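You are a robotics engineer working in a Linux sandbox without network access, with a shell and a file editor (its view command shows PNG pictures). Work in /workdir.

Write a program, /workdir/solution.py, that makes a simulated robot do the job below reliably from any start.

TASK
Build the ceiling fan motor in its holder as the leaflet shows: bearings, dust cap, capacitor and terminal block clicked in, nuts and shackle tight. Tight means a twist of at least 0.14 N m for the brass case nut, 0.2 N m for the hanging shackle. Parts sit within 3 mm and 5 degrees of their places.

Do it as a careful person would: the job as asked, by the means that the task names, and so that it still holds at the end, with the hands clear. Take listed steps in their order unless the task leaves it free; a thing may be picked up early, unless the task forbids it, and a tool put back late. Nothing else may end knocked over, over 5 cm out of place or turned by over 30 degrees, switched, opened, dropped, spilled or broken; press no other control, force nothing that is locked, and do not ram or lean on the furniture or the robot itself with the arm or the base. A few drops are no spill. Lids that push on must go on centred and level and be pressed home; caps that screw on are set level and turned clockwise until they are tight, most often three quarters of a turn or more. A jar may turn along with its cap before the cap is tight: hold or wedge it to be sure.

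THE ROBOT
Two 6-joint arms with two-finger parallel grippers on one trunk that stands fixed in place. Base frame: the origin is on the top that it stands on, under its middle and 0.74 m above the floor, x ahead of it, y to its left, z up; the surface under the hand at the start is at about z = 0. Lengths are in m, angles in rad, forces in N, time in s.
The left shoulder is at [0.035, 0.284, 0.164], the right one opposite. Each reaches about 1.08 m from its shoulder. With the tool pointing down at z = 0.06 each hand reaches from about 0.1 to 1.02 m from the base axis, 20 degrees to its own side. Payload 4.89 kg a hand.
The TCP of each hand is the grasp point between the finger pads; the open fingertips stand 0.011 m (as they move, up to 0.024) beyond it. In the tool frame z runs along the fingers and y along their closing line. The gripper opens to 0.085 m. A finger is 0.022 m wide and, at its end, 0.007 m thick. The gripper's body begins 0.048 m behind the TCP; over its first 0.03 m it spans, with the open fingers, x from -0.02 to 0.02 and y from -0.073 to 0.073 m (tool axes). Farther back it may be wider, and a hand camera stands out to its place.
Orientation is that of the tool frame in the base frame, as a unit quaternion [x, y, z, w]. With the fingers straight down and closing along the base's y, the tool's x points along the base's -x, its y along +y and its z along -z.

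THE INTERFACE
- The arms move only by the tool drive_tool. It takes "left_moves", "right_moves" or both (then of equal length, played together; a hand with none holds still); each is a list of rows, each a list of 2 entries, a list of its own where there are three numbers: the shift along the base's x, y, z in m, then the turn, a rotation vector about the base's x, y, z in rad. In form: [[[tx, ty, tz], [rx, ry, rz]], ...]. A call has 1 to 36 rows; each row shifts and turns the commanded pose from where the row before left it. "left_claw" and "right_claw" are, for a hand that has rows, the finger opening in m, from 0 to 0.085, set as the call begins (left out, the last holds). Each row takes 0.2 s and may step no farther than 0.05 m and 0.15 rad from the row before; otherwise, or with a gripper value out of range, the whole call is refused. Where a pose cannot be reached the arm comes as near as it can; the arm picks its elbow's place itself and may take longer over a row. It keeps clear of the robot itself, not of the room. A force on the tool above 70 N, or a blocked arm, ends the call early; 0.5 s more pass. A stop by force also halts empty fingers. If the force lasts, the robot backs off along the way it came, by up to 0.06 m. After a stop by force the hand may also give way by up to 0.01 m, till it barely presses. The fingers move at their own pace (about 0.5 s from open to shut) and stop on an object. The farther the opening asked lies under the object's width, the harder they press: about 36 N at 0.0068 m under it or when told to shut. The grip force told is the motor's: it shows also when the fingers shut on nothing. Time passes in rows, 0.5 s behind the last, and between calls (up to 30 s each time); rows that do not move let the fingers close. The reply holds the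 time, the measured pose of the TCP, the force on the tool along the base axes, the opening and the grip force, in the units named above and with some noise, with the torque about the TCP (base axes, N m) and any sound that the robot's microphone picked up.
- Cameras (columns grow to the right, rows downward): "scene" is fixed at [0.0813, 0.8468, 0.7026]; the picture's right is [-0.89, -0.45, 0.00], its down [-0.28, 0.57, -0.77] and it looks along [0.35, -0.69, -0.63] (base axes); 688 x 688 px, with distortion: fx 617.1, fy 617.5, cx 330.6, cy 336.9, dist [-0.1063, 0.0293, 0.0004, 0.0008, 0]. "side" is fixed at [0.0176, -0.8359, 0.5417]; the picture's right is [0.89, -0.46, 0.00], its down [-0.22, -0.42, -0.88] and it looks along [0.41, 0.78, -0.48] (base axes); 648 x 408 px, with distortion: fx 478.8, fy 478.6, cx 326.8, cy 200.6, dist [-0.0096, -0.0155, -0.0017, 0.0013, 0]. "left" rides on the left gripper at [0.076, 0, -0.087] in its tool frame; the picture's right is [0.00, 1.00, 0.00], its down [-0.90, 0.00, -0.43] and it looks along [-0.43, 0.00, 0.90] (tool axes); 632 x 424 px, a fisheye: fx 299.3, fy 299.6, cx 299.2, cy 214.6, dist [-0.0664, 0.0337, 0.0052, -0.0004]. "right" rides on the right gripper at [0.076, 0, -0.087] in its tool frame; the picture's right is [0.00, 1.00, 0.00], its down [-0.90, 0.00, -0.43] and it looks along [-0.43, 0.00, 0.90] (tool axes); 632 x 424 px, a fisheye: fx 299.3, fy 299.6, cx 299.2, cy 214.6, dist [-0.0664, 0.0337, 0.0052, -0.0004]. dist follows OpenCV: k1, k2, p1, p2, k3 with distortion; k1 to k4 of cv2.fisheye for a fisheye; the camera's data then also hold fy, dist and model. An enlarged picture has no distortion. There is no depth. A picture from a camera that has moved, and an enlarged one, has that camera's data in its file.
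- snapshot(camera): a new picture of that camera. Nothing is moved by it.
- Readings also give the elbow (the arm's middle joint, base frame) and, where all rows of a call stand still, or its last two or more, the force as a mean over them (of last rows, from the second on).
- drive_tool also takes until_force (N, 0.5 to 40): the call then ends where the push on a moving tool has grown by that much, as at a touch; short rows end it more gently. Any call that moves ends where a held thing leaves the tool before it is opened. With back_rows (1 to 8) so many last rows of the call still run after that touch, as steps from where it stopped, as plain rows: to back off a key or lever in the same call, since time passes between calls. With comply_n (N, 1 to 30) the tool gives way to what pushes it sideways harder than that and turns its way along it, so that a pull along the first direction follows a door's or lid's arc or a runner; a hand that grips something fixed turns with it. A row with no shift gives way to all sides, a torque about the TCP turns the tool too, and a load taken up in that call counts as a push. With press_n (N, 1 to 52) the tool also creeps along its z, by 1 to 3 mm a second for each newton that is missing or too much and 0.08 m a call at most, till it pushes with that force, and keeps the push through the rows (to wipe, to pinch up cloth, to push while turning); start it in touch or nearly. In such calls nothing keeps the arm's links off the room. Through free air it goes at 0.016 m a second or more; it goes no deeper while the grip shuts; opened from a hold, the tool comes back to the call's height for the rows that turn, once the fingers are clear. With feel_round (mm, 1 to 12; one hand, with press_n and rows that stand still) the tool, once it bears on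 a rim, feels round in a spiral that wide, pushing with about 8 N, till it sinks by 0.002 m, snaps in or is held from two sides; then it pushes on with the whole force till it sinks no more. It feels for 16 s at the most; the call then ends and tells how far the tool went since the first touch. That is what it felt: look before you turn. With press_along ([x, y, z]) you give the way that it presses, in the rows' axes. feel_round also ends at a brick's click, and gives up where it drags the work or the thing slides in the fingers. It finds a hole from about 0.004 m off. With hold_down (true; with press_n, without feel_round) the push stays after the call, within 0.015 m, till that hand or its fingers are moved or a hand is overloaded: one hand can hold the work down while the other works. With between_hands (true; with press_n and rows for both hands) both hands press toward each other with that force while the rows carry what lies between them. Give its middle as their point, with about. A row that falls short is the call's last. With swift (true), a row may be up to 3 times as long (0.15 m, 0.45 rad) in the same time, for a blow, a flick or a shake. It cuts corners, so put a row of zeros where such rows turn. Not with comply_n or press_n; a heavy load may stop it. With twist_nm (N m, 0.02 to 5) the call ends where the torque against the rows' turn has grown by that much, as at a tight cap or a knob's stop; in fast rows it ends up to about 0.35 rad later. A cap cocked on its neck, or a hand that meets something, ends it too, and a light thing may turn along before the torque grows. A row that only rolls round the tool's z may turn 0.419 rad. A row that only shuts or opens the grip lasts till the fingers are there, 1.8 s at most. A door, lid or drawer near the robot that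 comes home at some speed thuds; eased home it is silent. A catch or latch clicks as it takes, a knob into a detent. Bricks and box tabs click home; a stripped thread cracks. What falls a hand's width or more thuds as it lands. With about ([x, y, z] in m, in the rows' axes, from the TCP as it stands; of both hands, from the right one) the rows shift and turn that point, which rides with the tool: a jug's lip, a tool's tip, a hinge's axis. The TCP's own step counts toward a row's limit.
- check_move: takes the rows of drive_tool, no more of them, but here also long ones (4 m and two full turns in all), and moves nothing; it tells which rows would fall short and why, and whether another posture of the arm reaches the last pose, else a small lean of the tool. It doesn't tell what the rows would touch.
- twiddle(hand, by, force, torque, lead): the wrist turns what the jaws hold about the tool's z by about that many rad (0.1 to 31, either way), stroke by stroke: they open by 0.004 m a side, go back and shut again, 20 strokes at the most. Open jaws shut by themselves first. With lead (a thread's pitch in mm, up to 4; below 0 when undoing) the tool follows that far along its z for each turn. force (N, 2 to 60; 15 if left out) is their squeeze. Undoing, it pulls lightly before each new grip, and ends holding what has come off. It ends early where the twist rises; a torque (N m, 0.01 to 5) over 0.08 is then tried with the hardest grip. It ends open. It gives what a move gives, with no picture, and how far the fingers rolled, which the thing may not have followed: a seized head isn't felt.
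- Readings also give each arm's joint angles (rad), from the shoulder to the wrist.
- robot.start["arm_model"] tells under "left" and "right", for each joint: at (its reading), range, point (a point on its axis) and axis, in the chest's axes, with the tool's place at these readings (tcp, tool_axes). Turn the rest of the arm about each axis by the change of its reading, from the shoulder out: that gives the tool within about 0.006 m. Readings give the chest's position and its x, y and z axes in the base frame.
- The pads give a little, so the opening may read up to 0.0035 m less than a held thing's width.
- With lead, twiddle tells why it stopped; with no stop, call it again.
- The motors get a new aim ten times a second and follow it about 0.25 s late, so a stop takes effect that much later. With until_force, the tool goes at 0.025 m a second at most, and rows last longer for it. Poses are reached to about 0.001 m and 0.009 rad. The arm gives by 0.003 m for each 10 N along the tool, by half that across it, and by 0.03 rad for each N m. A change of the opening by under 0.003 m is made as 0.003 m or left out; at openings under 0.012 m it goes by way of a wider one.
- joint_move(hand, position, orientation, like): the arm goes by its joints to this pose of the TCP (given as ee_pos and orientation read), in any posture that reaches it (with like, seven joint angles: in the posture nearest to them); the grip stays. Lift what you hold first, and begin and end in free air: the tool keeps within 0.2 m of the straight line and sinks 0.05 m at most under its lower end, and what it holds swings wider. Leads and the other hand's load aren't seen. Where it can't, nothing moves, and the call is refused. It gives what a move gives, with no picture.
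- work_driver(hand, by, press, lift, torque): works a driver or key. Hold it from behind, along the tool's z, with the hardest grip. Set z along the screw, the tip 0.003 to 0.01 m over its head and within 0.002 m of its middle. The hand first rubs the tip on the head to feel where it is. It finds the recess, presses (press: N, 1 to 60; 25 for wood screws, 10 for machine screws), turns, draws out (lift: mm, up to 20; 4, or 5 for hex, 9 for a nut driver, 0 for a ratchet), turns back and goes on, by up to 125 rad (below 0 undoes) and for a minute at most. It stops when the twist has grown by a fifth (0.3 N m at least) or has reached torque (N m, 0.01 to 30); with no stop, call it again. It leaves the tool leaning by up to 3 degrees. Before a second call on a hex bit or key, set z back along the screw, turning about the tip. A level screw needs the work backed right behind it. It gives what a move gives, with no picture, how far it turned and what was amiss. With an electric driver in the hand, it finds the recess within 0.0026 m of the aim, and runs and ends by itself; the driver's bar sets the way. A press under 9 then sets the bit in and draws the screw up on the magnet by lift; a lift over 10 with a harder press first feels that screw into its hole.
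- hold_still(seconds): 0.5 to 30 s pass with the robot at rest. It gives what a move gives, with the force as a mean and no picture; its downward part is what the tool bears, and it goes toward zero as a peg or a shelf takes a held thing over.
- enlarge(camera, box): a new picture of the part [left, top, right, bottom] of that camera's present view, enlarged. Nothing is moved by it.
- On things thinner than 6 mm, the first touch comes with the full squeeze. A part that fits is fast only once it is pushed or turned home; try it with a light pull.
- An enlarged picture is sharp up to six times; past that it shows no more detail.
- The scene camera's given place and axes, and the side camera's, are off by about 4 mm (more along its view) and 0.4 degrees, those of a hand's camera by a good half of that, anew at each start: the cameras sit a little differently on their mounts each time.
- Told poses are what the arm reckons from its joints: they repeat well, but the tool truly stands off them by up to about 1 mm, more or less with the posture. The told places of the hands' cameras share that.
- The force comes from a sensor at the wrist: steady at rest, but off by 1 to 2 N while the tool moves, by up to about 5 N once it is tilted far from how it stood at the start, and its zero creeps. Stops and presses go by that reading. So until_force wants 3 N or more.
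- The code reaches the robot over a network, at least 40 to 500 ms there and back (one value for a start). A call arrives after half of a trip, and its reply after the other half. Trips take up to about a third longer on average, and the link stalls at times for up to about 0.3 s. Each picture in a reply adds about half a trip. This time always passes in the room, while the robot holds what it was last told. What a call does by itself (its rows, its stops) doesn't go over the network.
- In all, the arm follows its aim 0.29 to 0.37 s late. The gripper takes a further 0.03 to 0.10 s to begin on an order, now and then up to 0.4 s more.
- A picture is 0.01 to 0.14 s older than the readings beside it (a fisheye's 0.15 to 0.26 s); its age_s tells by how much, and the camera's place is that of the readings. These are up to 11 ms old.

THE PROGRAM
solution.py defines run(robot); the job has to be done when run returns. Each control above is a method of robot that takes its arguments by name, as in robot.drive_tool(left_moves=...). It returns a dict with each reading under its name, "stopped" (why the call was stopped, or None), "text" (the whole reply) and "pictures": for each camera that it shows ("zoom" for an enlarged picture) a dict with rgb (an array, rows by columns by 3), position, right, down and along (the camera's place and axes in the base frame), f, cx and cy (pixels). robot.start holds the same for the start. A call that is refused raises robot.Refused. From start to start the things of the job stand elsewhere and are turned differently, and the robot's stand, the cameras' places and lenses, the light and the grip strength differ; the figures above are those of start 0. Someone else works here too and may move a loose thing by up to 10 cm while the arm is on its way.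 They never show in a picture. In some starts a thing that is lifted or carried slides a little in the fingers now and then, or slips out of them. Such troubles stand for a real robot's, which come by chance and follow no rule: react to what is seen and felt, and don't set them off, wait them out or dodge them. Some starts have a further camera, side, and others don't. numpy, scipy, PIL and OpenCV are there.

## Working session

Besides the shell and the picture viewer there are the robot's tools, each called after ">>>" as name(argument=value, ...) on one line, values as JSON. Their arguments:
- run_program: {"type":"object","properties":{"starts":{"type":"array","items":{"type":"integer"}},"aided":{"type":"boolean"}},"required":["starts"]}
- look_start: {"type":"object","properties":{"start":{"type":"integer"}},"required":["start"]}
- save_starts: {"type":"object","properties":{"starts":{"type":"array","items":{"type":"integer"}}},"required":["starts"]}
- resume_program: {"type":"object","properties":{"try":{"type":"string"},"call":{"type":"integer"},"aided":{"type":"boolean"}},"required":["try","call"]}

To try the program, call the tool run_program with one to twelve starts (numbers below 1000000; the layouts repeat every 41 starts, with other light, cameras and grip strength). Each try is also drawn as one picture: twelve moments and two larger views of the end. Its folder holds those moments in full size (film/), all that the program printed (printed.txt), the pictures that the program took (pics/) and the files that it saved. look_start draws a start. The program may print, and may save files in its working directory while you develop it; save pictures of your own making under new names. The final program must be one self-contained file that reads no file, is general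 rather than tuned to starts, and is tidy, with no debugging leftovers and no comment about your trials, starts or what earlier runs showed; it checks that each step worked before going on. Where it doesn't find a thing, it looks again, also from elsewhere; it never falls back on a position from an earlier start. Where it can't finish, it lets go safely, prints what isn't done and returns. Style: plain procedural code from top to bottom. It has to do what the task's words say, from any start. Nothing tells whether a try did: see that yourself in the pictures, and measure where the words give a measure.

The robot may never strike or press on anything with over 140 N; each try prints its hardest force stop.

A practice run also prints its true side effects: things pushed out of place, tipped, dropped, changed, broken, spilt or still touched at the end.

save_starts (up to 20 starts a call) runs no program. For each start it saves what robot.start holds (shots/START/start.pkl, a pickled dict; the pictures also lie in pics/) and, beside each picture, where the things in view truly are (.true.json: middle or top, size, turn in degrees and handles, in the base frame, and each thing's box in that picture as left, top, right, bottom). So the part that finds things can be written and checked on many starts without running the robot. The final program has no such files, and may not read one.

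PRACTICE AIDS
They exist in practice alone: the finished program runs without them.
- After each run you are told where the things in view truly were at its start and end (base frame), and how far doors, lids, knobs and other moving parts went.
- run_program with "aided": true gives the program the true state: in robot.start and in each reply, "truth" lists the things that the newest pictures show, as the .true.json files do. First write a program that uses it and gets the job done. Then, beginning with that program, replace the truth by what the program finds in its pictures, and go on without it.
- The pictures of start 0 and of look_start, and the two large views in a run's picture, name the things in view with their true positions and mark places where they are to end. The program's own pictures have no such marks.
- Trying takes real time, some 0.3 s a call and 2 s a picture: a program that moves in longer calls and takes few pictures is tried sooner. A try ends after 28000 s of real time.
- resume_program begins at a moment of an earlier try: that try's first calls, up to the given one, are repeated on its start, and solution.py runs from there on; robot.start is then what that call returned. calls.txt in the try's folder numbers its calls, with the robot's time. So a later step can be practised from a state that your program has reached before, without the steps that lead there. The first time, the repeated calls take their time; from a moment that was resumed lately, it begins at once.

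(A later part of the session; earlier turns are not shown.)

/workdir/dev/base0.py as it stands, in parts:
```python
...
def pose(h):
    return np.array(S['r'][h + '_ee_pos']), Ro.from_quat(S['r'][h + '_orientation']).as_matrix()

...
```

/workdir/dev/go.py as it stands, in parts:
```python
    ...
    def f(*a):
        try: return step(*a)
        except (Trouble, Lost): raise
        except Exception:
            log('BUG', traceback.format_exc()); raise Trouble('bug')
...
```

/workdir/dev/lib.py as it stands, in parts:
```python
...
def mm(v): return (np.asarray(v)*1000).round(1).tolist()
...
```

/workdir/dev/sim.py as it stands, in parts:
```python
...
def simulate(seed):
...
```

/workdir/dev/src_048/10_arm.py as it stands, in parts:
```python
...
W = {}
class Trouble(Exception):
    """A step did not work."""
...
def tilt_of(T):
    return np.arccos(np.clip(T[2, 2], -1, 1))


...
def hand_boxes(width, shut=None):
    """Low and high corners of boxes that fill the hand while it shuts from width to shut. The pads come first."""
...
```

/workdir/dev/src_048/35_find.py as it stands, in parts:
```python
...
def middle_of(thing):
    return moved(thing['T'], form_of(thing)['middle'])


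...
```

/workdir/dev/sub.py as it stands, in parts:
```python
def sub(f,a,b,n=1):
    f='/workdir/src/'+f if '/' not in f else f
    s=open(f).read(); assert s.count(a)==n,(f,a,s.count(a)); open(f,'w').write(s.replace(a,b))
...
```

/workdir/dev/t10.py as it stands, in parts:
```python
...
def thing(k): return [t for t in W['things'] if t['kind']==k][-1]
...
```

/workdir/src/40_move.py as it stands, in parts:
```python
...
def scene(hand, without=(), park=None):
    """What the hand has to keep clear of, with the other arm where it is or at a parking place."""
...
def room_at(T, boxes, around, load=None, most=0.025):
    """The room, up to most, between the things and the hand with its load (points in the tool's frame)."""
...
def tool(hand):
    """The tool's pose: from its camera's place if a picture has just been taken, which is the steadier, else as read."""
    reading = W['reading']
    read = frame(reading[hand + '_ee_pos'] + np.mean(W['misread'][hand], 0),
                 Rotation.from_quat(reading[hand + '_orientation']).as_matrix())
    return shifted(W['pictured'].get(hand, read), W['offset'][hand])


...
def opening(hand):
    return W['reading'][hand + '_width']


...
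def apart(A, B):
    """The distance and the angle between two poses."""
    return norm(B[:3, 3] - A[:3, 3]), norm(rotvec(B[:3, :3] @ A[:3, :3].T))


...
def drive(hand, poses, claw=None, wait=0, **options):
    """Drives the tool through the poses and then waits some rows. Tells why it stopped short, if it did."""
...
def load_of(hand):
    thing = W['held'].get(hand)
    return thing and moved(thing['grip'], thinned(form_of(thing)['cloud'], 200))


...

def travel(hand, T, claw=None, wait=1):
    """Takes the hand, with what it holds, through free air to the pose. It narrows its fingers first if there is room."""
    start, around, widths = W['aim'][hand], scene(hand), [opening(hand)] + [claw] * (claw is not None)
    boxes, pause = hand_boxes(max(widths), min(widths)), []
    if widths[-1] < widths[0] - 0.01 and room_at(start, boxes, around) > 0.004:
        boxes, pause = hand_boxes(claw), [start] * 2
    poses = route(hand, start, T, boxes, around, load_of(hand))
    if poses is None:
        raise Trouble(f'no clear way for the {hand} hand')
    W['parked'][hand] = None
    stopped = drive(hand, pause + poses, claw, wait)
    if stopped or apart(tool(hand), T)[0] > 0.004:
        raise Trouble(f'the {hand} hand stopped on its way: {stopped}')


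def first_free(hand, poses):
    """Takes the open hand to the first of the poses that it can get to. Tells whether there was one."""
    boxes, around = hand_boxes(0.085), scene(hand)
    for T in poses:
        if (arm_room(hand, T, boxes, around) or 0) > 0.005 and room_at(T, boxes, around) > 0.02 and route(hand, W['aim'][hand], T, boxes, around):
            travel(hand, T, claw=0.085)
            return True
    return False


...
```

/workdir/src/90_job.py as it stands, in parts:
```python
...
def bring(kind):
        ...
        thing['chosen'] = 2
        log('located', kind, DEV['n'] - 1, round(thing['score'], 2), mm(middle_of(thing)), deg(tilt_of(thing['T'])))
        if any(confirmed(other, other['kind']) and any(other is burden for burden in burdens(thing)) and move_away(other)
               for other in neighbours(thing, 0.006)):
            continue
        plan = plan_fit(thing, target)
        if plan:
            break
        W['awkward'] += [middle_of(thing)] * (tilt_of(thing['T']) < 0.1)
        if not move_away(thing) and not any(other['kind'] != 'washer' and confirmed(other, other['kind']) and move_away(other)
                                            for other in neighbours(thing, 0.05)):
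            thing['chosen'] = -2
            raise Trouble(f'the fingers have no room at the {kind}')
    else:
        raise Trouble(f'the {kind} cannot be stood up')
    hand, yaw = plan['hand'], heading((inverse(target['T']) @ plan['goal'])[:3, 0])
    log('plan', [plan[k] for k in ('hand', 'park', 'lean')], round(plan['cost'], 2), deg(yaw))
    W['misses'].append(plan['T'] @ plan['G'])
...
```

```bash
cd /workdir && cat src/80_fit.py
```

```text
# ---------------------------------------------------------------- fitting a part

# Of each part: what it goes onto and, as heights of its foot over that thing's origin in mm, from where it is lowered,
# where it may catch on the way, below which it may be let go, how low the hand must be able to take it, and its home.
FITS = {'red bearing': ('case', 31, [27], 25, 23.5, 21),
        'rotor ring': ('case', 48, [44, 41], 38.5, 37.5, 34),
        'stator': ('case', 43, [39, 31], 27, 23, 22),
        'spacer': ('shaft', 181, [177, 94], 85, 60, 59.8),
        'cover': ('case', 181, [62, 51], 49, 44, 44),
        'washer': ('stud', 67, [64], 60, 56, 48.5),
        'nut': ('stud in washer', 67, [64], 60, 55, 50.5),
        'blue bearing': ('shaft', 181, [177, 94, 81], 85, 77, 74),
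        'dust cap': ('shaft', 181, [167, 84, 81], 82, 77, 76.3),
        'carrier plate': ('shaft', 181, [177], 140, 94, 94),
        'terminal block': ('carrier plate', 12, [8], 7, 4, 3),
        'capacitor': ('carrier plate', 14, [10], 9, 4, 3),
        'sleeve': ('shaft', 181, [177], 150, 122, 121.8),
        'canopy': ('shaft', 181, [139, 123, 97], 105, 95, 94.8),
        'shackle': ('shaft', 181, [177], 175, 168, 162.8)}
POCKETS = {'terminal block': (-24, 0), 'capacitor': (25, 0)}

# Parts that must not be felt into place: rubbing on the shaft's end, they would lever the parts below out of their seats.
LEVERING = ('carrier plate', 'sleeve', 'canopy', 'shackle')

# Parts that click in: the fingers' opening for pressing on them and the height of their top, in mm.
CLICKS = {'red bearing': (18, 10), 'blue bearing': (21, 11), 'dust cap': (26, 12), 'terminal block': (6, 17), 'capacitor': (17, 38)}

# Parts that screw on, and the twist in N m that makes them tight.
THREADS = {'nut': 0.14, 'shackle': 0.2}


def fitted(kind):
    return [thing for thing in known(kind) if not thing.get('loose')]


def target_for(kind):
    """What the next part of this kind goes onto, as it is known so far."""
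    name = FITS[kind][0]
    if name.startswith('stud'):
        return dict(kind=name, T=W['case']['T'] @ frame(np.r_[STUDS[len(fitted(kind))], 0] * MM))
    return dict(kind=name, T=W['case']['T']) if name == 'shaft' else fitted(name)[0]


def seat(kind, target, height, yaw=0.):
    """The part's pose on its target with its foot at this height in mm."""
    return target['T'] @ frame(np.r_[POCKETS.get(kind, (0, 0)), height] * MM, rot(yaw * UP))


def yaws_for(kind):
    return np.radians(np.arange(0, 360, {'cover': 120, 'terminal block': 180}.get(kind, 15)))


def lookouts(hand, T):
    """Three poses in a row, where the open hand has room. The middle one is straight above the given one."""
    boxes, around = hand_boxes(0.085), scene(hand)
    for height in np.arange(0.02, 0.2, 0.01):
        poses = [shifted(T, height * UP + side * T[:3, 1]) for side in (-0.016, 0, 0.016)]
        if all(room_at(P, boxes, around) > 0.012 for P in poses):
            break
    return [P if (arm_room(hand, P, boxes, around) or 0) > 0.002 else poses[1] for P in poses]


def play_of(kind):
    """How far sideways a thing in the holder may be found from its place. The carrier plate turns with the shaft."""
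    return 0.008 if kind in POCKETS else 0.004


def measure(thing, pics, rises=(0,)):
    """Measures a thing in the holder, near where it is thought to be. Tells how well it matches."""
    form, kind, T = form_of(thing), thing['kind'], thing['T']
    pics, poses = [screened(pic, thing) for pic in pics], [T]
    if kind in ('carrier plate', 'terminal block', 'capacitor', 'canopy'):
        poses += [turned(T, 0.035 * level(angle)) for angle in np.arange(6) * np.pi / 3]
    if kind in ('carrier plate', 'terminal block', 'shackle'):
        span = 90 if kind == 'shackle' else 12
        poses = [turned(P, yaw * UP) for P in poses for yaw in np.radians(np.arange(-span, span + 1, 3))]
    if kind == 'shaft':
        poses, rises = [shifted(T, (x, y, 0)) for x, y in product((-0.002, 0, 0.002), repeat=2)], (-1.5, 0, 1.5)
    tilt = 0.1 if kind in ('case', 'stud', 'stud in washer') else 1
    found = [T] + [P for _, P in search(form, poses, pics, play_of(kind), 0.4 * MM, np.array(rises) * MM)[:3]]
    found = [fit(form, P, pics, (1, 1, 0.2 if len(rises) == 1 else 1, tilt, tilt, 2), reaches=(0.8, 0.6, 0.45, 0.35, 0.25, 0.2))
             for P in found]
    T = max(found, key=lambda P: match(form, P, pics, alone=False) - 10 * apart(P, thing['T'])[0])
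    if kind == 'case':
        T = turned_to_marks('studs', T, pics, 8)
    log('sight', kind, pics[0].get('name'), round(match(form, T, pics, alone=False), 2), mm(moved(T, form['middle']) - middle_of(thing)), deg(rotvec(T[:3, :3] @ thing['T'][:3, :3].T)))
    thing['T'] = T
    return match(form, T, pics, alone=False)


def pictures_from(hand, poses, thing):
    pics = []
    for T in poses:
        travel(hand, T, claw=0.085)
        pics.append(photo(hand, middle_of(thing), form_of(thing)['size'] + 0.008))
    return pics


def take_aim(hand, T, target):
    """Measures what a part goes onto, with the hand turned as it will be at pose T. The motor has play in its holder."""
    pics = pictures_from(hand, lookouts(hand, T)[::2], target)
    before, middle = target['T'], middle_of(target)
    if measure(target, pics) < 0.3:
        target['T'] = before
        raise Trouble(f"the {target['kind']} cannot be made out")
    ray = moved(target['T'], form_of(target)['height'] * UP) - np.mean([pic['eye'] for pic in pics], 0)
    target['T'] = shifted(target['T'], ray * (middle - middle_of(target))[2] / ray[2])
    for thing in W['things'] if target['kind'] != 'carrier plate' else ():
        if thing['kind'] in (*FITS, 'case') and not thing.get('loose') and thing is not target:
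            thing['T'] = shifted(thing['T'], middle_of(target) - middle)


def foot_height(hand, target):
    return moved(inverse(target['T']), (tool(hand) @ W['held'][hand]['grip'])[:3, 3])[2] / MM


def slide_on(hand, kind, target, yaw):
    """Lowers the held part on its way home till it is held up, slowly where it may catch. Tells its height."""
    _, _, catches, _, lowest, home = FITS[kind]
    for force in (5, 7, 7):
        heights = [foot_height(hand, target)]
        while heights[-1] > home - 2:
            heights.append(heights[-1] - (1 if any(-2 < heights[-1] - z < 6 for z in catches + [lowest, home]) else 3.5))
        drive(hand, [carrying(hand, seat(kind, target, z, yaw)) for z in heights[1:]], wait=1, until_force=force)
        height = foot_height(hand, target)
        log('slid to', round(height, 1), force_on(hand))
        if height < lowest + 1.5 or height > heights[0] - 1:
            break
    return height


def insert(hand, kind, target, yaw):
    """Brings the held part over its target and lowers it till it is safe to let go."""
    _, start, _, safe, lowest, _ = FITS[kind]
    travel(hand, carrying(hand, seat(kind, target, start + 20, yaw)), wait=2)
    if look_in_hand(hand) and (kind == 'shackle' or within_room(hand, [(0, seat(kind, target, lowest + 2, yaw))]) is None):
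        raise Trouble(f'the {kind} has slid in the fingers')
    above = carrying(hand, seat(kind, target, start, yaw))
    glide(hand, above, 0.004, until_force=6, wait=1)
    settle(hand, above)
    for _ in range(3):
        height = slide_on(hand, kind, target, yaw)
        holding(hand)
        if height < safe or kind in LEVERING:
            break
        before = tool(hand)
        drive(hand, [], wait=4, press_n=8, feel_round=3, press_along=[0, 0, -1])
        log('felt', mm(tool(hand)[:3, 3] - before[:3, 3]))
        if foot_height(hand, target) > height - 1.5:
            break
        target = dict(target, T=shifted(target['T'], (tool(hand) - before)[:3, 3] * (1, 1, 0)))
    if foot_height(hand, target) > safe:
        raise Trouble(f'the {kind} does not go in')


def press_pose(hand, thing, centre, width):
    """The pose with the most room in which the fingertips bear on the centre of the part's top."""
    around, yaw = scene(hand, [thing]), heading(W['aim'][hand][:3, 1]) + np.pi / 2
    stances = [(0, aside * MM) for aside in (0, 3, -3, 6, -6)]
    stances += [(lean, -0.011 * np.sign(lean)) for lean in np.outer(np.arange(0.1, 1.01, 0.1), (1, -1)).ravel()]
    poses = []
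    for lean, aside in stances:
        R = downward(yaw, lean)
        T = frame(centre - R @ (aside, 0, finger_reach(width)), R)
        if arm_room(hand, T, hand_boxes(width), around) is not None:
            gaps = [hand_gap(shifted(T, z * UP), hand_boxes(wide, width), around['points'], 0.003)
                    for z, wide in ((0, width), (0.014, opening(hand)))]
            poses.append((min(0.0015, *gaps), T))
    if not poses:
        raise Trouble(f"no way to press on the {thing['kind']}")
    log('press pose', [round(p[0] * 1000, 1) for p in poses[:9]], deg(np.pi - tilt_of(max(poses, key=lambda item: item[0])[1])), mm(max(p[0] for p in poses)))
    return max(poses, key=lambda item: item[0])[1]


def bear_down(hand, zero, forces, **options):
    """Presses down with each of the forces in turn, giving way to what pushes the tool sideways."""
    for force in forces:
        aside = np.clip((force_on(hand) - zero) * 0.15, -1.2, 1.2) * (MM, MM, 0)
        drive(hand, [shifted(W['aim'][hand], aside)], wait=7, press_n=force, press_along=[0, 0, -1], **options)


def press_home(hand, thing, home, forces):
    """Presses on the part's top with both fingertips. Tells how far above its home it then is, in mm."""
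    width, top = np.array(CLICKS[thing['kind']]) * MM
    T = press_pose(hand, thing, moved(home, top * UP), width)
    rise(hand, max(0.002, T[2, 3] + 0.014 - W['aim'][hand][2, 3]))
    glide(hand, shifted(T, 0.014 * UP), 0.008, until_force=6)
    set_fingers(hand, width)
    zero = force_on(hand)
    log('press touch', mm(lower(hand, shifted(T, -0.004 * UP), 4, 0.001) - 0.004))
    bear_down(hand, zero, forces)
    log('pressed', mm(tool(hand)[:3, 3] - T[:3, 3]))
    glide(hand, shifted(T, 0.004 * UP), 0.003, wait=1)
    height = lower(hand, shifted(T, -0.004 * UP), 4, 0.001) - 0.004
    glide(hand, shifted(T, 0.012 * UP), 0.004)
    log('height after press', mm(height), W['heard'])
    return height / MM


def click_in(hand, thing, home):
    """Presses the part till it is heard to snap in, or sits as low as it does when it has."""
    for forces in ((18, 32, 32), (20, 34, 45)):
        height = press_home(hand, thing, home, forces)
        if W['heard'] and height < 2.5:
            return
    if height > 0.3:
        raise Trouble(f"the {thing['kind']} does not click in")


def window(hand, T, width, around):
    """How far the tool can roll round its axis from this pose: anticlockwise and clockwise."""
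    boxes, ends = hand_boxes(width + 2 * FINGER_ROOM, width), []
    for way in (-0.1, 0.1):
        angle = 0
        while True:
            P = turned(T, (angle + way) * T[:3, 2])
            if (arm_room(hand, P, boxes, around) is None or abs(joints_for(hand, P)[5]) > JOINT_HIGH[5] - 0.12
                    or room_at(P, boxes, around, most=0.005) < 0.002):
                break
            angle += way
        ends.append(abs(angle))
    return ends


def roll(hand, T, start, end, step, claw, **options):
    """Sets the fingers at pose T rolled clockwise by start, then rolls on to end. Tells whether it was stopped."""
    angles = np.r_[start, start, np.linspace(start, end, int(abs(end - start) / step) + 2)]
    return drive(hand, [turned(T, angle * T[:3, 2]) for angle in angles], claw, **options)


def twist_on(hand):
    return W['reading'][hand + '_torque'][2]


def upright_at(spot, tips, width, R):
    """The tool's pose straight over the spot, turned like R, with its fingertips at this height in mm."""
    return frame((*spot[:2], tips * MM + finger_reach(width)), downward(heading(R[:, 1]) + np.pi / 2))


def turn_nut_down(hand, nut, grasp, T, back, ahead):
    """Turns the nut down its stud stroke by stroke, and at last in small steps. Tells the twist it takes.

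    The pads slip over the nut's ribs, so only the highest readings tell the twist.
    grasp: where the hand holds it. T: where it takes hold anew. back, ahead: how far it has room to roll."""
    angle, rolled, twists, zeros = 0., 0., np.zeros(3), [twist_on(hand)]
    while rolled < 60 and (twists > 0.1).sum() < 24 and np.sort(twists)[-3:].mean() < 1.6 * THREADS['nut']:
        if angle > ahead - 0.05:
            if grasp is not T:
                drive(hand, [], claw=nut['wide'], wait=3)
                glide(hand, turned(T, angle * T[:3, 2]), 0.002)
            roll(hand, T, angle, -back, 0.4, nut['wide'])
            grasp, angle = T, -back
            zeros.append(twist_on(hand))
        before = joints_of(hand)[5]
        if max(twists[-4:]) > 0.07:
            roll(hand, grasp, angle, min(ahead, angle + 0.11), 0.11, 0., wait=2)
            twist = twist_on(hand) - np.mean(zeros[-6:])
        else:
            stopped = roll(hand, grasp, angle, min(ahead, angle + np.pi), 0.3, 0., wait=2, twist_nm=0.14)
            twist = 0.08 if stopped and 'torque' in stopped else twist_on(hand) - np.mean(zeros[-6:])
        gone = (joints_of(hand)[5] - before) * MIRROR[hand][1]
        angle, rolled, twists = angle + gone, rolled + max(gone, 0.1), np.r_[twists, twist]
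        log('rolled', round(rolled, 2), 'twist', round(twists[-1], 3), mm(opening(hand)), force_on(hand))
        if abs(opening(hand) - nut['width']) > 0.004:
            raise Missing('the nut has left the fingers')
    return np.sort(twists)[-3:].mean()


def screw_nut(hand, nut):
    """Screws the nut on till it is tight, and lets go of it."""
    grasp = W['aim'][hand]
    T = upright_at(grasp[:3, 3], 69.5, nut['width'], grasp[:3, :3])
    if W['held'].pop(hand, None) and np.pi - tilt_of(grasp) > 0.035:
        grasp = T = upright_at((grasp @ nut['grip'])[:3, 3], 69.5, nut['width'], grasp[:3, :3])
        set_fingers(hand, nut['wide'])
        glide(hand, T, 0.002)
    nut['hold'] = T
    try:
        back, ahead = window(hand, T, nut['width'], scene(hand, [nut]))
        log('window', back, ahead)
        if back + ahead < 0.6:
            raise Trouble('no room to turn the nut')
        twist = turn_nut_down(hand, nut, grasp, T, back, ahead)
    finally:
        set_fingers(hand, nut['wide'])
    log('nut twist', round(twist, 3))
    if twist < 1.1 * THREADS['nut']:
        raise Trouble(f'the nut took a twist of only {twist:.2f} N m')


def over_shackle(hand, shackle, turn, tips):
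    """Takes the open hand over the shackle, with its closing line at this angle to the pin and room to roll on.

    Gives the pose at which its fingertips are at the given height in mm, and that room."""
    poses = [upright_at(middle_of(shackle), tips, 0.025, shackle['T'][:3, :3] @ rot((turn + half) * UP)) for half in (0, np.pi)]
    T, room = max([(T, window(hand, T, 0.034, scene(hand, [shackle]))[1]) for T in poses], key=lambda item: item[1])
    travel(hand, shifted(T, (0.245 - tips * MM) * UP), claw=0.042)
    return T, room


def run_down(hand, shackle, T, strokes):
    """Runs the shackle down by half turns. The fingers drive it loosely, so that they do not lever on the shaft."""
    back, ahead = window(hand, T, 0.034, scene(hand, [shackle]))
    log('window', back, ahead)
    if back + ahead < np.pi:
        raise Trouble('no room to turn the shackle')
    end, zero = min(ahead, np.pi), joints_of(hand)[5]
    for goal, claw in [(min(end, 0.5), 0.)] + [(end, 0.0265), (end - np.pi, 0.042)] * strokes:
        for _ in range(3):
            if not roll(hand, T, (joints_of(hand)[5] - zero) * MIRROR[hand][1], goal, 0.4, claw):
                break
        log('stroke', round(goal, 1), mm(opening(hand)), force_on(hand))


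def reach_canopy(hand):
    """Sets a fingertip on the canopy at each side of its boss. Gives the pose to withdraw to and the force's zero."""
    top, around = moved(fitted('canopy')[0]['T'], 0.054 * UP), scene(hand)
    for lean, yaw in product((64, 60), (80, 70, 90, 60, 100, 50, 110, 120)):
        R = downward(-np.radians(yaw) * MIRROR[hand][1], -np.radians(lean))
        T = frame(top - R @ (0.011, 0, finger_reach(0.054)), R)
        away = shifted(T, 0.008 * UP - 0.14 * R[:, 2])
        if joints_for(hand, T) is not None and route(hand, W['aim'][hand], away, hand_boxes(0.085, 0.054), around):
            travel(hand, away, claw=0.054)
            stopped, zero = glide(hand, shifted(T, 0.008 * UP), 0.01, until_force=6, wait=3), force_on(hand)
            if stopped or lower(hand, shifted(T, -0.006 * UP), 4, 0.001) > 0.011:
                glide(hand, away, 0.01)
                raise Trouble('the fingers met something at the canopy')
            return away, zero
    raise Trouble('the canopy cannot be held')


def wind_up(hand, room):
    """Turns the gripped shackle in small steps till it is well tight or the shaft slips. Tells the twist it takes."""
    zero, twists = twist_on(hand), [0.] * 3
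    while len(twists) - 3 < room / 0.12 - 1 and np.mean(twists[-3:]) < 1.4 * THREADS['shackle']:
        drive(hand, [turned(W['aim'][hand], -angle * UP) for angle in (0.06, 0.12)])
        twists.append(twist_on(hand) - zero)
        log('twist', round(twists[-1], 3), mm(opening(hand)), mm(tool(hand)[:3, 3]), force_on(hand), force_on(OTHER[hand]))
    return max(np.convolve(twists, np.ones(3) / 3))


def pull_tight(hand, shackle, hold):
    """Turns the shackle by its cheeks, while both hands press so that friction holds the shaft. Tells the twist.

    hold: the force on the canopy. It is raised by steps and kept low, lest a part that has clicked in comes out."""
    (T, room), other = over_shackle(hand, shackle, 0, shackle['T'][2, 3] / MM + 48.5), OTHER[hand]
    (away, other_zero), twist = reach_canopy(other), 0.
    try:
        lower(hand, T, 5, 0.004)
        drive(hand, [], wait=3)
        zero = force_on(hand)
        set_fingers(hand, 0.)
        log('cheeks', mm(opening(hand)), mm(tool(hand)[:3, 3] - T[:3, 3]), zero, force_on(hand), other_zero, force_on(other), room)
        if gripping(hand, 'shackle', 0.0264, 0.002):
            bear_down(other, other_zero, (12, 22, hold), hold_down=True)
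            bear_down(hand, zero, (15, 30, 43, 43))
            twist = wind_up(hand, room)
            bear_down(hand, zero, (20, 2))
    finally:
        set_fingers(hand, 0.042)
        rise(hand, 0.04)
        rise(other, 0.02)
        glide(other, away)
    return twist


def screw_shackle(hand, shackle):
    """Screws the shackle on till it is tight, and lets go of it."""
    home, twist = shackle['home'], 0.
    if hand in W['held']:
        let_go(hand)
        T = upright_at(home[:3, 3], 196, 0.025, tool(hand)[:3, :3])
        glide(hand, T, 0.002)
        settle(hand, T)
        run_down(hand, shackle, T, 9)
    for hold in (26, 30, 33, 36):
        if step_back(hand, shackle) == 'gone':
            raise Missing('the shackle is not on the shaft')
        height = (shackle['T'] - home)[2, 3] / MM
        log('shackle height', round(height, 1), deg(heading(shackle['T'][:3, 0])))
        if height < 1.2:
            twist = max(twist, pull_tight(hand, shackle, hold))
            if twist > 1.2 * THREADS['shackle']:
                return
        else:
            T = over_shackle(hand, shackle, np.pi / 2, 196)[0]
            if lower(hand, T, 5, 0.004) < 0.002:
                run_down(hand, shackle, T, int(height / 0.75) + 2)
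    if twist < THREADS['shackle']:
        raise Trouble(f'the shackle took a twist of only {twist:.2f} N m')


def make_fast(hand, thing):
    """Screws the part tight, clicks it in or just lets go of it, as its kind asks."""
    if thing['kind'] == 'nut':
        screw_nut(hand, thing)
    elif thing['kind'] == 'shackle':
        screw_shackle(hand, thing)
    elif hand in W['held']:
        let_go(hand)
    if thing['kind'] in CLICKS:
        click_in(hand, thing, thing['home'])
    thing['fast'] = True


def verdict(thing, pics):
    """Tells whether the pictures show a part that was put in as 'home', as sitting 'high' in its place, or as 'gone'."""
    thing['T'] = thing['home']
    before, score = middle_of(thing), measure(thing, pics, np.arange(-2, 9))
    off = middle_of(thing) - before
    if score < 0.4 or norm(off[:2]) > play_of(thing['kind']):
        return 'gone'
    if abs(off[2]) > 0.0027 or tilt_of(thing['T']) > 0.07:
        return 'high'
    if thing['kind'] != 'shackle':
        thing['T'] = shifted(thing['T'], -off[2] * UP)
    return 'home'


def step_back(hand, thing):
    """Backs away from the part just put in and tells how it sits."""
    thing['T'] = thing['home']
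    poses = lookouts(hand, W['aim'][hand])
    glide(hand, poses[1], 0.012)
    return verdict(thing, pictures_from(hand, poses[::2], thing))
```

```bash
cd /workdir && cat dev/sim.py && cat dev/go.py && cat dev/hooks.py && cat build.sh && diff -r src dev/src_048 | grep -n "ends\[1\]" 
```

```text
"""Kinematic simulation of the whole program with perfect perception, on random layouts."""
exec(open('/workdir/dev/lib.py').read())
import traceback
DEV=dict(n=0); OUT=[]; S={}
def log(*a):
    if a[0]=='TROUBLE':
        OUT.append(f"!{S['part']}:{a[1]}")
        pickle.dump(dict(W={k:v for k,v in W.items() if k not in('shapes','robot')},S=S),open(f"/tmp/stuck_{S['seed']}_{len(OUT)}.pkl",'wb'))
    if a[0]=='move': OUT.append(f"mv({a[1]})")
    if a[0]=='plan': S['hands']+=a[1][0][0]
    if a[0]=='press pose' and a[3]<0.9: OUT.append(f"press {S['part']} {a[1:]}")
    if os.environ.get('V'): print(*a)
def checkpoint(n): pass
_route=route
def route(hand,A,B,boxes,around,load=None):
    t=time.time(); r=_route(hand,A,B,boxes,around,load); S['route']=max(S.get('route',0),time.time()-t)
    if r is None: S['fail']=(hand,A,B,boxes,around,load)
    return r
def reading():
    r=dict(text='',stopped=None)
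    for h in HANDS:
        T=S[h]; q=joints_for(h,T)
        if q is None: OUT.append(f"UNREACH {S['part']} {mm(T[:3,3])}"); q=S[h+'q']
        S[h+'q']=q
        r.update({h+'_ee_pos':T[:3,3].copy(),h+'_orientation':Rotation.from_matrix(T[:3,:3]).as_quat(),h+'_joint angles':np.insert(q,2,0),h+'_width':S[h+'w'],h+'_grasp_force':30,h+'_ft_force':[0,0,0],h+'_torque':[0,0,0.25*(S['rolled']>8)*(S[h+'w']<0.021)]})
    return r
def call(name,**a):
    for h in HANDS:
        if h+'_claw' in a: S[h+'w']=max(a[h+'_claw'],S['solid']*(h==S.get('worker')))
        for t,r in a.get(h+'_moves',()):
            roll_=norm(np.cross(r,S[h][:3,2]))<0.01
            if norm(np.array(t))>0.05 or norm(np.array(r))>(0.419 if roll_ else 0.15): OUT.append(f"ROW {S['part']} {np.round(t,3)} {np.round(r,2)}")
            S[h]=shifted(turned(S[h],np.array(r,float)),np.array(t,float)); S['rows']+=1
            if 'twist_nm' in a: S['rolled']+=norm(np.array(r))
            if joints_for(h,S[h]) is None: OUT.append(f"unreach {S['part']} {mm(S[h][:3,3])}"); break
    W['reading']=reading(); return W['reading']
def photo(hand,p,size): return dict(eye=moved(S[hand],CAMERA_AT),hand=hand)
def measure_bench(*a): pass
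def find(wanted,pics,things): return [dict(S['things'][0],score=.8)] if wanted==['case'] else []
def measure_mount(h,pics): OUT.extend([f'cal{len(pics)}']*(len(pics)<6)); return S['things'][0]['T']
def add_found(wanted,pics): OUT.extend([f'survey{len(pics)}']*(len(pics)<8)); W['things']+=[dict(t) for t in S['things'][2:]]
def inspect(t): close_ups(t,form_of(t)['size']+0.016); return True
def measure(t,pics,rises=0): return .8
def look_again(*a): pass
def look_in_hand(*a): return False
def holding(h): pass
def gripping(*a): return True
def shut_on(h,k,w): S.update(solid=w,worker=h,rolled=0); set_fingers(h,0); S['solid']=w*(k in THREADS)
def lower(hand,T,force=5,step=0.002):
    z=0.004*(force<4.5); glide(hand,shifted(T,z*UP),step); return z
def slide_on(hand,kind,target,yaw):
    z=FITS[kind][4]; glide(hand,carrying(hand,seat(kind,target,z,yaw)),0.004); return z-0.01
_make_fast=make_fast
def make_fast(h,t): _make_fast(h,t); S['solid']=0
_wind_up=wind_up
def wind_up(h,room): _wind_up(h,min(room,2.4)); OUT.extend([f'room{room:.1f}']*(room<2.6)); return .3
def layout(seed):
    rng=np.random.default_rng(seed); base=pickle.load(open(f'/workdir/dev/found{seed%13}.pkl','rb'))
    if seed<13: th=base
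    else:
        c=np.array([rng.choice([.315,.365]),rng.choice([.03,-.02,-.07,-.12]),0]); d=c-base[0]['T'][:3,3]
        th=[dict(t,T=shifted(t['T'],d)) for t in base if t['kind'] in('case','holder','tray','washer','cover','stand','stator')]
        th.sort(key=lambda t:{'case':0,'holder':1}.get(t['kind'],2)); W['case']=th[0]
        for t in base:
            k=t['kind']
            if k in [x['kind'] for x in th] and k!='nut' or k not in GRIPS: continue
            way={'nut':ON_SIDE,'capacitor':ON_SIDE,'shackle':ON_SIDE}.get(k,UPRIGHT)
            if k in('spacer','sleeve') and rng.random()<.35: way=ON_SIDE
            if k in('nut','shackle','capacitor') and rng.random()<.1: way=UPRIGHT if k!='nut' or rng.random()<.5 else ON_HEAD
            while 1:
                p=np.array([rng.uniform(.09,.65),c[1]+rng.uniform(-.5,.42),0]); n=dict(kind=k,T=resting(k,rot(rng.uniform(0,6.3)*UP)@rot(way),p),score=.8)
                if SH[k]['size']<.04 and p[1]>c[1] and rng.random()<.7: continue
                cl=cloud_of(n)[:,:2]; r=SH[k]['size']
                if not within_reach(k,p+(r,0,0)) or not within_reach(k,p+(r,r,0)) or not within_reach(k,p+(r,-r,0)) or min(norm(p[:2]-b) for b in((.06,.42),(.06,-.42),(0,0)))<.11+r: continue
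                if all(cKDTree(cloud_of(o)[:,:2]).query(cl)[0].min()>.004 and overlap(n,o)<.05 and norm((middle_of(o)-p)[:2])>.7*form_of(o)['size'] for o in th): break
            th.append(n)
    for t in th:
        if t['kind'] in GRIPS: t['loose']=True
    tr=[t for t in th if t['kind']=='tray'][0]; ws=[t for t in th if t['kind']=='washer']; tr['T']=tr['T']@frame((np.mean([moved(inverse(tr['T']),middle_of(w))[0] for w in ws])-.0032,0,0))
    st=[t for t in th if t['kind']=='stator'][0]
    if not any(t['kind']=='stand' for t in th): st['T'][2,3]=.0043; th.append(dict(kind='stand',T=frame(st['T'][:3,3]*(1,1,0))))
    return th
def simulate(seed):
    OUT.clear(); t0=time.time(); th=layout(seed)
    S.clear(); S.update(seed=seed,things=th,rows=0,rolled=0,solid=0,part='survey',hands='',leftw=.085,rightw=.085,left=frame((.525,.2,.33),downward(np.pi)),right=frame((.528,-.19,.29),downward(np.pi)))
    W.clear(); W.update(shapes=SH,things=[],held={},aim={h:S[h] for h in HANDS},pictured={},misread={h:[np.zeros(3)] for h in HANDS},offset={h:np.zeros(3) for h in HANDS},parked={h:None for h in HANDS},last_seen=np.zeros(3),heard=False,misses=[],awkward=[],surroundings=np.array([[2.,0,0]]),wall=.64,layers={},taken=0,reading=reading())
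    slow=0
    try:
        persist(2,survey)
        for i,k in enumerate(PARTS):
            S['part']=k; t1=time.time()
            try: persist(3,fit_part,k)
            except (Lost,Trouble) as e:
                OUT.append(f'GAVEUP {k}'); W['held'].clear(); S['solid']=0
                c=[t for t in known(k) if t.get('loose')]; t=min(c,key=lambda t:t.get('chosen',0)) if c else dict(kind=k)
                if not c: W['things'].append(t)
                t.update(T=seat(k,target_for(k),FITS[k][5]),loose=False)
            slow=max(slow,time.time()-t1)
        S['part']='end'; persist(2,withdraw)
    except (Lost,Trouble) as e: OUT.append(f'FATAL {e}')
    except Exception: OUT.append(traceback.format_exc())
    out=[o for i,o in enumerate(OUT) if i==0 or o!=OUT[i-1] and not(o.startswith('unreach') and OUT[i-1].startswith('unreach'))]
    mv=[o[3:6] for o in out if o.startswith('mv')]
    print(seed,mm(th[0]['T'][:2,3]),f"{time.time()-t0:.0f}s/{slow:.0f}",S['hands'],'mv:'+','.join(mv),' | '.join(o for o in out if not o.startswith('mv'))[:int(os.environ.get('N',500))],flush=True)
if __name__=='__main__':
    for a in sys.argv[1:]:
        a=list(map(int,a.split('-')))
        for s in range(a[0],a[-1]+1): simulate(s)
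KINDNAME = {'bright rotor ring': 'rotor ring', 'rewound stator': 'stator', 'brass spacer': 'spacer', 'small copper-brown cover': 'cover', 'case washer': 'washer', 'blue carrier plate': 'carrier plate', 'black rubber sleeve': 'sleeve', 'copper-brown canopy': 'canopy', 'red-sealed bearing': 'red bearing', 'brass case nut': 'nut', 'blue-sealed bearing': 'blue bearing', 'steel dust cap': 'dust cap', 'white can capacitor': 'capacitor', 'terminal block': 'terminal block', 'hanging shackle': 'shackle'}
def true_off(thing):
    c = [np.array(t.get('middle', t.get('centre'))) - middle_of(thing) for t in DEV['last'].get('truth', DEV.get('truths', [])) if KINDNAME.get(t['name']) == thing['kind']]
    return 'true-est ' + str(mm(min(c, key=norm))) if c else ''
_call2 = call
def call(name, **a):
    r = _call2(name, **a)
    if r.get('truth'): DEV['truths'] = r['truth']
    return r
_inspect, _measure = inspect, measure
def inspect(thing):
    k, m = thing['kind'], middle_of(thing); ok = _inspect(thing)
    log('inspect', k, '->', thing['kind'] if ok else 'NOT THERE', f"p{DEV['n'] - 1:03d}", round(thing['score'], 2), mm(middle_of(thing)), 'moved', round(1000 * norm(middle_of(thing) - m), 1), 'tilt', deg(tilt_of(thing['T'])), true_off(thing))
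    return ok
def measure(thing, pics, rises=(0,)):
    s = _measure(thing, pics, rises)
    if true_off(thing): log('   ', true_off(thing))
    return s
def guarded(step):
    def f(*a):
        try: return step(*a)
        except (Trouble, Lost): raise
        except Exception:
            log('BUG', traceback.format_exc()); raise Trouble('bug')
    return f
def run(robot):
    try:
        if robot.start['clock'] > 5: restore(robot)
        else:
            begin(robot); persist(3, guarded(survey))
            log('things', [(t['kind'], round(t.get('score', 0), 2), mm(middle_of(t))) for t in W['things']])
            log('survey lacks', [k for i, k in enumerate(PARTS) if sum(t['kind'] == k for t in W['things']) <= PARTS[:i].count(k)])
            checkpoint('survey')
        DEV['lenient'] = LENIENT
        for kind in unfitted():
            try:
                try: persist(3, guarded(fit_part), kind)
                except Lost:
                    persist(2, guarded(survey_again)); log('things', [(t['kind'], round(t.get('score', 0), 2), mm(middle_of(t))) for t in W['things'] if t.get('loose')])
                    persist(2, guarded(fit_part), kind)
                checkpoint(kind.split()[0])
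            except (Lost, Trouble) as e:
                log('GAVE UP', kind, e)
                if kind in ('stator', 'cover', 'carrier plate', 'canopy'): break
        log('unfitted', unfitted())
        persist(2, withdraw); log('END')
    except Exception:
        log('FATAL', traceback.format_exc())
LENIENT = True


# ======== dev hooks
import glob, pickle, time, os, sys, traceback, json
DEV = dict(n=0, calls=0, t0=time.time(), pics=[])
def log(*a):
    with open('log.txt', 'a') as f: print(f"[{DEV['calls']} {W['reading'].get('clock',0):.0f}s]", *a, file=f)
def mm(v): return (np.asarray(v) * 1000).round(1).tolist()
def deg(v): return np.degrees(v).round(1).tolist()
_call, _photo = call, photo
def call(name, **a):
    DEV['calls'] += 1
    r = _call(name, **a)
    DEV['last'] = r
    if r.get('stopped') and 'as much as was asked' not in r['stopped'] or name in ('twiddle',) or any(k in a for k in ('press_n',)) or 'thud' in r['text'] or 'sound' in r['text'] or 'heard' in r['text']:
        h = 'left' if 'left_moves' in a or a.get('hand') == 'left' else 'right'
        log('  ', name, {k: v for k, v in a.items() if 'moves' not in k}, '->', [l[:170] for l in r['text'].split('\n') if not l.startswith(('left_', 'right_', 'chest', 'clock', 'left joints', 'right joints'))],
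            mm(r[h + '_ee_pos']), 'F', r[h + '_ft_force'], 'M', r[h + '_torque'], 'w', r[h + '_width'])
    if 'truth' in r:
        for t in r['truth']: DEV.setdefault('truth', {})[t['name']] = t
    return r
def photo(hand, point, size):
    aim = W['aim'][hand]; pic = _photo(hand, point, size); open('track.txt', 'a').write(f"{DEV['n'] + 1} {hand} {mm(tool(hand)[:3, 3] - aim[:3, 3])} {mm(rotvec(tool(hand)[:3, :3] @ aim[:3, :3].T))}\n"); DEV['n'] += 1; pic['name'] = n = f"p{DEV['n']:03d}"
    cv2.imwrite(n + '.jpg', pic['rgb'][:, :, ::-1], [cv2.IMWRITE_JPEG_QUALITY, 97])
    pickle.dump(dict({k: v for k, v in pic.items() if k not in ('rgb', 'layers')}, tool=tool(hand), width=opening(hand), bench=dict(W['bench']), call=DEV['calls']), open(n + '.pkl', 'wb'))
    return pic
def checkpoint(name):
    if DEV.get('nocheck'): return
    pickle.dump(dict(W={k: v for k, v in W.items() if k not in ('robot', 'shapes', 'reading', 'layers')}, calls=DEV['calls'], n=DEV['n'], clock=W['reading']['clock'], ee=W['reading']['right_ee_pos']), open(f"state_{DEV['calls']:04d}_{name}.pkl", 'wb'))
    log('== checkpoint', name, f"real {time.time()-DEV['t0']:.0f}s cpu {time.process_time():.0f}s")
def restore(robot, f=None):
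    if f is None:
        for f in sorted(glob.glob('/workdir/runs/*_start' + os.getcwd().split('_start')[-1] + '/state_*.pkl'))[::-1]:
            s = pickle.load(open(f, 'rb'))
            if abs(s.get('clock', -9) - robot.start['clock']) < 2.5 and norm(np.array(s['ee']) - robot.start['right_ee_pos']) < 0.002: break
        else: raise SystemExit('no checkpoint at clock %s' % robot.start['clock'])
    s = pickle.load(open(f, 'rb')); W.clear(); W.update(s['W'], robot=robot, reading=robot.start, shapes=build_shapes()); DEV.update(calls=s['calls'], n=s['n'])
    W['layers'] = {}; W.setdefault('awkward', []); W.setdefault('taken', 0); W['pictured'] = {}; W.setdefault('heard', False); W.setdefault('misread', {'right': [np.array([-.0008, .0006, -.0002])], 'left': [np.array([.0007, .0001, .0002])]})
_roll = roll
def roll(hand, T, start, end, step, claw, **options):
    stopped = _roll(hand, T, start, end, step, claw, **options)
    if 'twist_nm' in options and DEV.get('truths') and DEV.get('nutlog'):
        DEV['rolled'] = DEV.get('rolled', 0) + (end - start)
        if options['twist_nm'] > 0.2 or stopped or twist_on(hand) > 0.05:
            DEV['calls'] += 1
            r = W['robot'].snapshot(camera=hand)
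            nuts = [t for t in r.get('truth', []) if 'nut' in t['name'] and norm(np.array(t['centre'][:2]) - T[:2, 3]) < 0.01]
            if nuts: log('nutyaw', nuts[0]['yaw'], nuts[0]['centre'][2], round(twist_on(hand), 2), round(np.degrees(heading(tool(hand)[:3, 0])), 1), bool(stopped))
    return stopped
DEV['nutlog'] = False
#!/bin/bash
# build.sh            -> final solution.py ; build.sh dev/x.py -> dev build with hooks and that file appended
cd /workdir
if [ -z "$1" ]; then cat src/*.py > solution.py; else cat src/*.py dev/hooks.py "$@" > solution.py; fi
python3 -m py_compile solution.py && wc -l solution.py
20:<     if ends[1] < -0.002:
```

```bash
cd /workdir && python3 - <<'E'
exec(open('dev/sub.py').read())
sub('src/90_job.py',"""        W['awkward'] += [middle_of(thing)] * (tilt_of(thing['T']) < 0.1)
""","""        if tilt_of(thing['T']) < 0.1:
            W['awkward'].append(middle_of(thing))
""")
E
cat dev/lib.py | head -30; cat > dev/t53.py <<'E'
import sys; sys.argv=['x']
exec(open('/workdir/dev/sim.py').read().replace("if __name__=='__main__':","if 0:"))
_r2=route
def route(hand,A,B,boxes,around,load=None):
    r=room_at(B,boxes,around,load)
    if r<0: 
        import inspect as ins
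        print(S['part'],[f.function for f in traceback.extract_stack()[-5:-1]] if 0 else [f.name for f in traceback.extract_stack()[-5:-1]],round(r*1000,1),'hand',round(room_at(B,boxes,around)*1000,1),mm(B[:3,3]))
    return _r2(hand,A,B,boxes,around,load)
simulate(1)
E
N=200 python3 dev/t53.py 2>&1 | sort | uniq -c | head -20
```

```text
import os; os.environ["OPENBLAS_NUM_THREADS"]="1"; import cv2; cv2.setNumThreads(1)
import glob, json, time, os, sys, pickle
for f in sorted(glob.glob('/workdir/src/*.py')): exec(compile(open(f).read(), f, 'exec'))
W['shapes']=SH=build_shapes(); W['bench']={}; W['layers']={}; import itertools; NUM=itertools.count(100000)
def load(f,hand=None):
    c=json.load(open(f[:-4]+'.json')); rgb=np.ascontiguousarray(cv2.imread(f)[:,:,::-1])
    hand=hand or ('left' if 'left' in f else 'right')
    return dict(rgb=rgb,eye=np.array(c['position']),axes=np.array([c['right'],c['down'],c['along']]),f=c['f'],centre=np.array([c['cx'],c['cy']]),screens=[],number=next(NUM),hand=hand,name=f)
def overlay(form,T,pic,size=420,crop=True):
    _,uv,n,l=outline(form,T,pic,3000)
    c=project(pic,moved(T,form['middle'])); r=form['size']*1.15*pic['f']/norm(moved(T,form['middle'])-pic['eye'])
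    if not crop: c=np.array([316,316.]); r=316
    k=size/2/r; im=cv2.warpAffine(pic['rgb'][:,:,::-1].copy(),np.array([[k,0,size/2-k*c[0]],[0,k,size/2-k*c[1]]]),(size,size),flags=2)
    im=(255*(im/255.)**.75).astype(np.uint8)
    for p in (uv-c)*k+size/2: cv2.circle(im,(int(p[0]*8),int(p[1]*8)),6,(0,255,0),-1,cv2.LINE_AA,3)
    return im
def sheet(ims,cols):
    ims=list(ims)
    while len(ims)%cols: ims.append(0*ims[0])
    cv2.imwrite('/workdir/dev/m.png',np.vstack([np.hstack(ims[i:i+cols]) for i in range(0,len(ims),cols)]))
def label(im,t): cv2.putText(im,t,(2,12),0,.42,(0,255,255),1); return im
sys.path.insert(0,'/workdir/dev')
from truth import truth
NAMES={'bright rotor ring':'rotor ring','rewound stator':'stator','brass spacer':'spacer','small copper-brown cover':'cover','case washer':'washer','blue carrier plate':'carrier plate','black rubber sleeve':'sleeve','copper-brown canopy':'canopy','red-sealed bearing':'red bearing','brass case nut':'nut','blue-sealed bearing':'blue bearing','steel dust cap':'dust cap'}
def survey_dir(s): return '/workdir/runs/007_start0' if s==0 else f'/workdir/runs/008_start{s}'
def lp(d,n):
    p=pickle.load(open(f'{d}/p{n:03d}.pkl','rb')); p['rgb']=np.ascontiguousarray(cv2.imread(f'{d}/p{n:03d}.jpg')[:,:,::-1]); p['number']=next(NUM); W['bench'].update(p['bench']); return p
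def state(d,name=''):
    s=pickle.load(open(sorted(glob.glob(f'{d}/state_*{name}*.pkl'))[-1],'rb')); W.update(s['W']); return s
def mm(v): return (np.asarray(v)*1000).round(1).tolist()
      1 1 [366.2, -24.1] 29s/4 rlrrlrrrlrrrrrrlrlr mv:red,spa,nut,sha !stator:no clear way for the right hand | !spacer:no clear way for the right hand | !blue bearing:no clear way for the right hand | !dust cap:no clear way for the right hand | !carrier plate:no clear 
      1 blue bearing ['fit_part', 'step_back', 'pictures_from', 'travel'] -2.0 hand -2.0 [382.5, -33.2, 141.7]
      1 carrier plate ['fit_part', 'step_back', 'pictures_from', 'travel'] -2.0 hand -2.0 [382.7, -33.0, 149.6]
      1 dust cap ['fit_part', 'step_back', 'pictures_from', 'travel'] -2.0 hand -2.0 [382.3, -33.2, 144.8]
      1 sleeve ['fit_part', 'step_back', 'pictures_from', 'travel'] -2.0 hand -2.0 [382.2, -17.0, 175.7]
      1 spacer ['fit_part', 'step_back', 'pictures_from', 'travel'] -2.0 hand -2.0 [389.1, -29.3, 105.1]
      1 stator ['fit_part', 'step_back', 'pictures_from', 'travel'] -2.0 hand -2.0 [374.1, -38.0, 180.0]
```

```bash
cd /workdir && python3 - <<'E'
exec(open('dev/sub.py').read())
sub('src/40_move.py',"""    if ends[1] < -0.002:
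        return None
""","")
s=open('src/40_move.py').read()
a=s.index('def travel(hand'); b=s.index('def first_free(')
s=s[:a]+'''def travel(hand, T, claw=None, wait=1):
    """Takes the hand, with what it holds, through free air to the pose. It sets its fingers as soon as there is room to."""
    start, around, load = W['aim'][hand], scene(hand), load_of(hand)
    widths = [opening(hand)] + [claw] * (claw is not None)
    swept, final = hand_boxes(max(widths), min(widths)), hand_boxes(widths[-1])
    poses = route(hand, start, T, final if room_at(start, swept, around) > 0.003 else swept, around, load)
    if poses is None or room_at(T, final, around, load) < -0.001:
        raise Trouble(f'no clear way for the {hand} hand')
    W['parked'][hand], stopped = None, None
    if np.ptp(widths) > 0.005:
        poses = [start] + poses
        first = next((i for i, P in enumerate(poses) if room_at(P, swept, around) > 0.003), 0)
        stopped = first and drive(hand, poses[1:first + 1])
        poses = poses[first:first + 1] * 2 + poses[first:]
    stopped = stopped or drive(hand, poses, claw, wait)
    if stopped or apart(tool(hand), T)[0] > 0.004:
        raise Trouble(f'the {hand} hand stopped on its way: {stopped}')


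'''+s[b:]
open('src/40_move.py','w').write(s)
E
N=200 python3 dev/sim.py 1
```

```text
1 [366.2, -24.1] 26s/4 rlrrlrrrlrrrrrrlrlr mv:red,spa,nut,sha 
```

```bash
cd /workdir && (N=200 python3 dev/sim.py 0-14 > /tmp/s1.txt 2>&1 & N=200 python3 dev/sim.py 15-29 > /tmp/s2.txt 2>&1; wait); cat /tmp/s1.txt /tmp/s2.txt
```

```text
0 [365.0, 29.3] 26s/6 rlrrlrrrrrrrrlrlrlr mv:red,nut,ter,sha 
1 [366.2, -24.1] 31s/4 rlrrlrrrlrrrrrrlrlr mv:red,spa,nut,sha 
2 [368.5, -19.2] 33s/5 rlrrlrrrllrrrlrlrrr mv:nut,sha 
3 [367.4, -19.9] 29s/5 rlrrlrrrrlrrlrlrlr mv:nut,sha !nut:the fingers have no room at the nut | !nut:the fingers have no room at the nut | GAVEUP nut
4 [313.8, -71.2] 30s/6 rlrrlrrrrrrrrlrlrlr mv:nut,cap,sha 
5 [364.8, -119.5] 28s/5 rlrrlrrrrrrrrlrlrrr mv:nut,sha 
6 [315.2, -119.0] 30s/6 rlrrrrrrrrrrrlrrrrr mv:red,nut,cap,sha 
7 [363.2, -19.3] 29s/5 rllrlrrrrlrrrlrlrrr mv:spa,nut,sha 
8 [361.3, -119.0] 34s/4 rlrrrrrrlrrrrlrlllr mv:nut,sle,cap,sha 
9 [311.4, 32.5] 33s/4 rlrrlrrrrrrrrlrlllr mv:red,spa,nut,cap,sha 
10 [314.3, -21.6] 35s/5 rlrrlrrrrrlrrlrlrrr mv:spa,nut,cap,sha 
11 [367.5, -15.6] 34s/6 rlrrlrrrrrrrrlrlrlr mv:nut,blu,cap,sha 
12 [368.0, -18.0] 36s/5 llrrlrrrrrrrrlrlrlr mv:red,nut,cap,sha 
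13 [365.0, -120.0] 27s/4 rlrrrrrrrrrrlrrlrll mv:nut,cap,sha 
14 [315.0, -120.0] 31s/6 rlrrrrrrlrrrrllrrrr mv:red,nut,sha 
15 [365.0, -70.0] 25s/4 rlrrlrrrlrlrrlrrrlr mv:nut,sha 
16 [365.0, -70.0] 26s/4 rrrrlrrrrlrrrlrrrrr mv:nut,cap,sha 
17 [365.0, -120.0] 31s/5 rrrrrrrrllrrrlrrrrr mv:spa,nut,ter,sha 
18 [365.0, -20.0] 34s/6 rllrlrrrrlrrrrrllr mv:red,nut,nut,sha !nut:the fingers have no room at the nut | !nut:the fingers have no room at the nut | GAVEUP nut
19 [365.0, -20.0] 29s/6 rrrrlrrrrrrrrlrrrlr mv:nut,ter,cap,sha 
20 [365.0, -20.0] 30s/4 rrrrlrrrrlrrrrrlrrl mv:nut,ter,cap,sha 
21 [315.0, -120.0] 29s/7 rlrrrrrrlrrrrrrrllr mv:nut,ter,cap,sha 
22 [365.0, -20.0] 28s/4 lrrrlrrrrlrrrrrrrrl mv:nut,cap,sha 
23 [315.0, -70.0] 28s/4 rlrrlrrrrlrrlrrrllr mv:red,nut,ter,sha 
24 [315.0, -20.0] 31s/5 rrrllrrrrrrlrrrrlr mv:spa,nut,sha !nut:the fingers have no room at the nut | GAVEUP nut
25 [365.0, 30.0] 35s/6 rrrrlrrrrrrlrrrrrll mv:red,spa,nut,sha 
26 [365.0, -20.0] 30s/5 llrrlrrrrlrrrrrlrrl mv:nut,cap,sha 
27 [315.0, -70.0] 27s/4 rlrrlrrrrlrrrrlrlrl mv:nut,sha 
28 [365.0, -120.0] 31s/5 rrrrrrrrllrrllrrrlr mv:nut,cap,sha 
29 [365.0, 30.0] 26s/4 rrrrlrrrrrrrllrrrlr mv:red,nut,sha 
```

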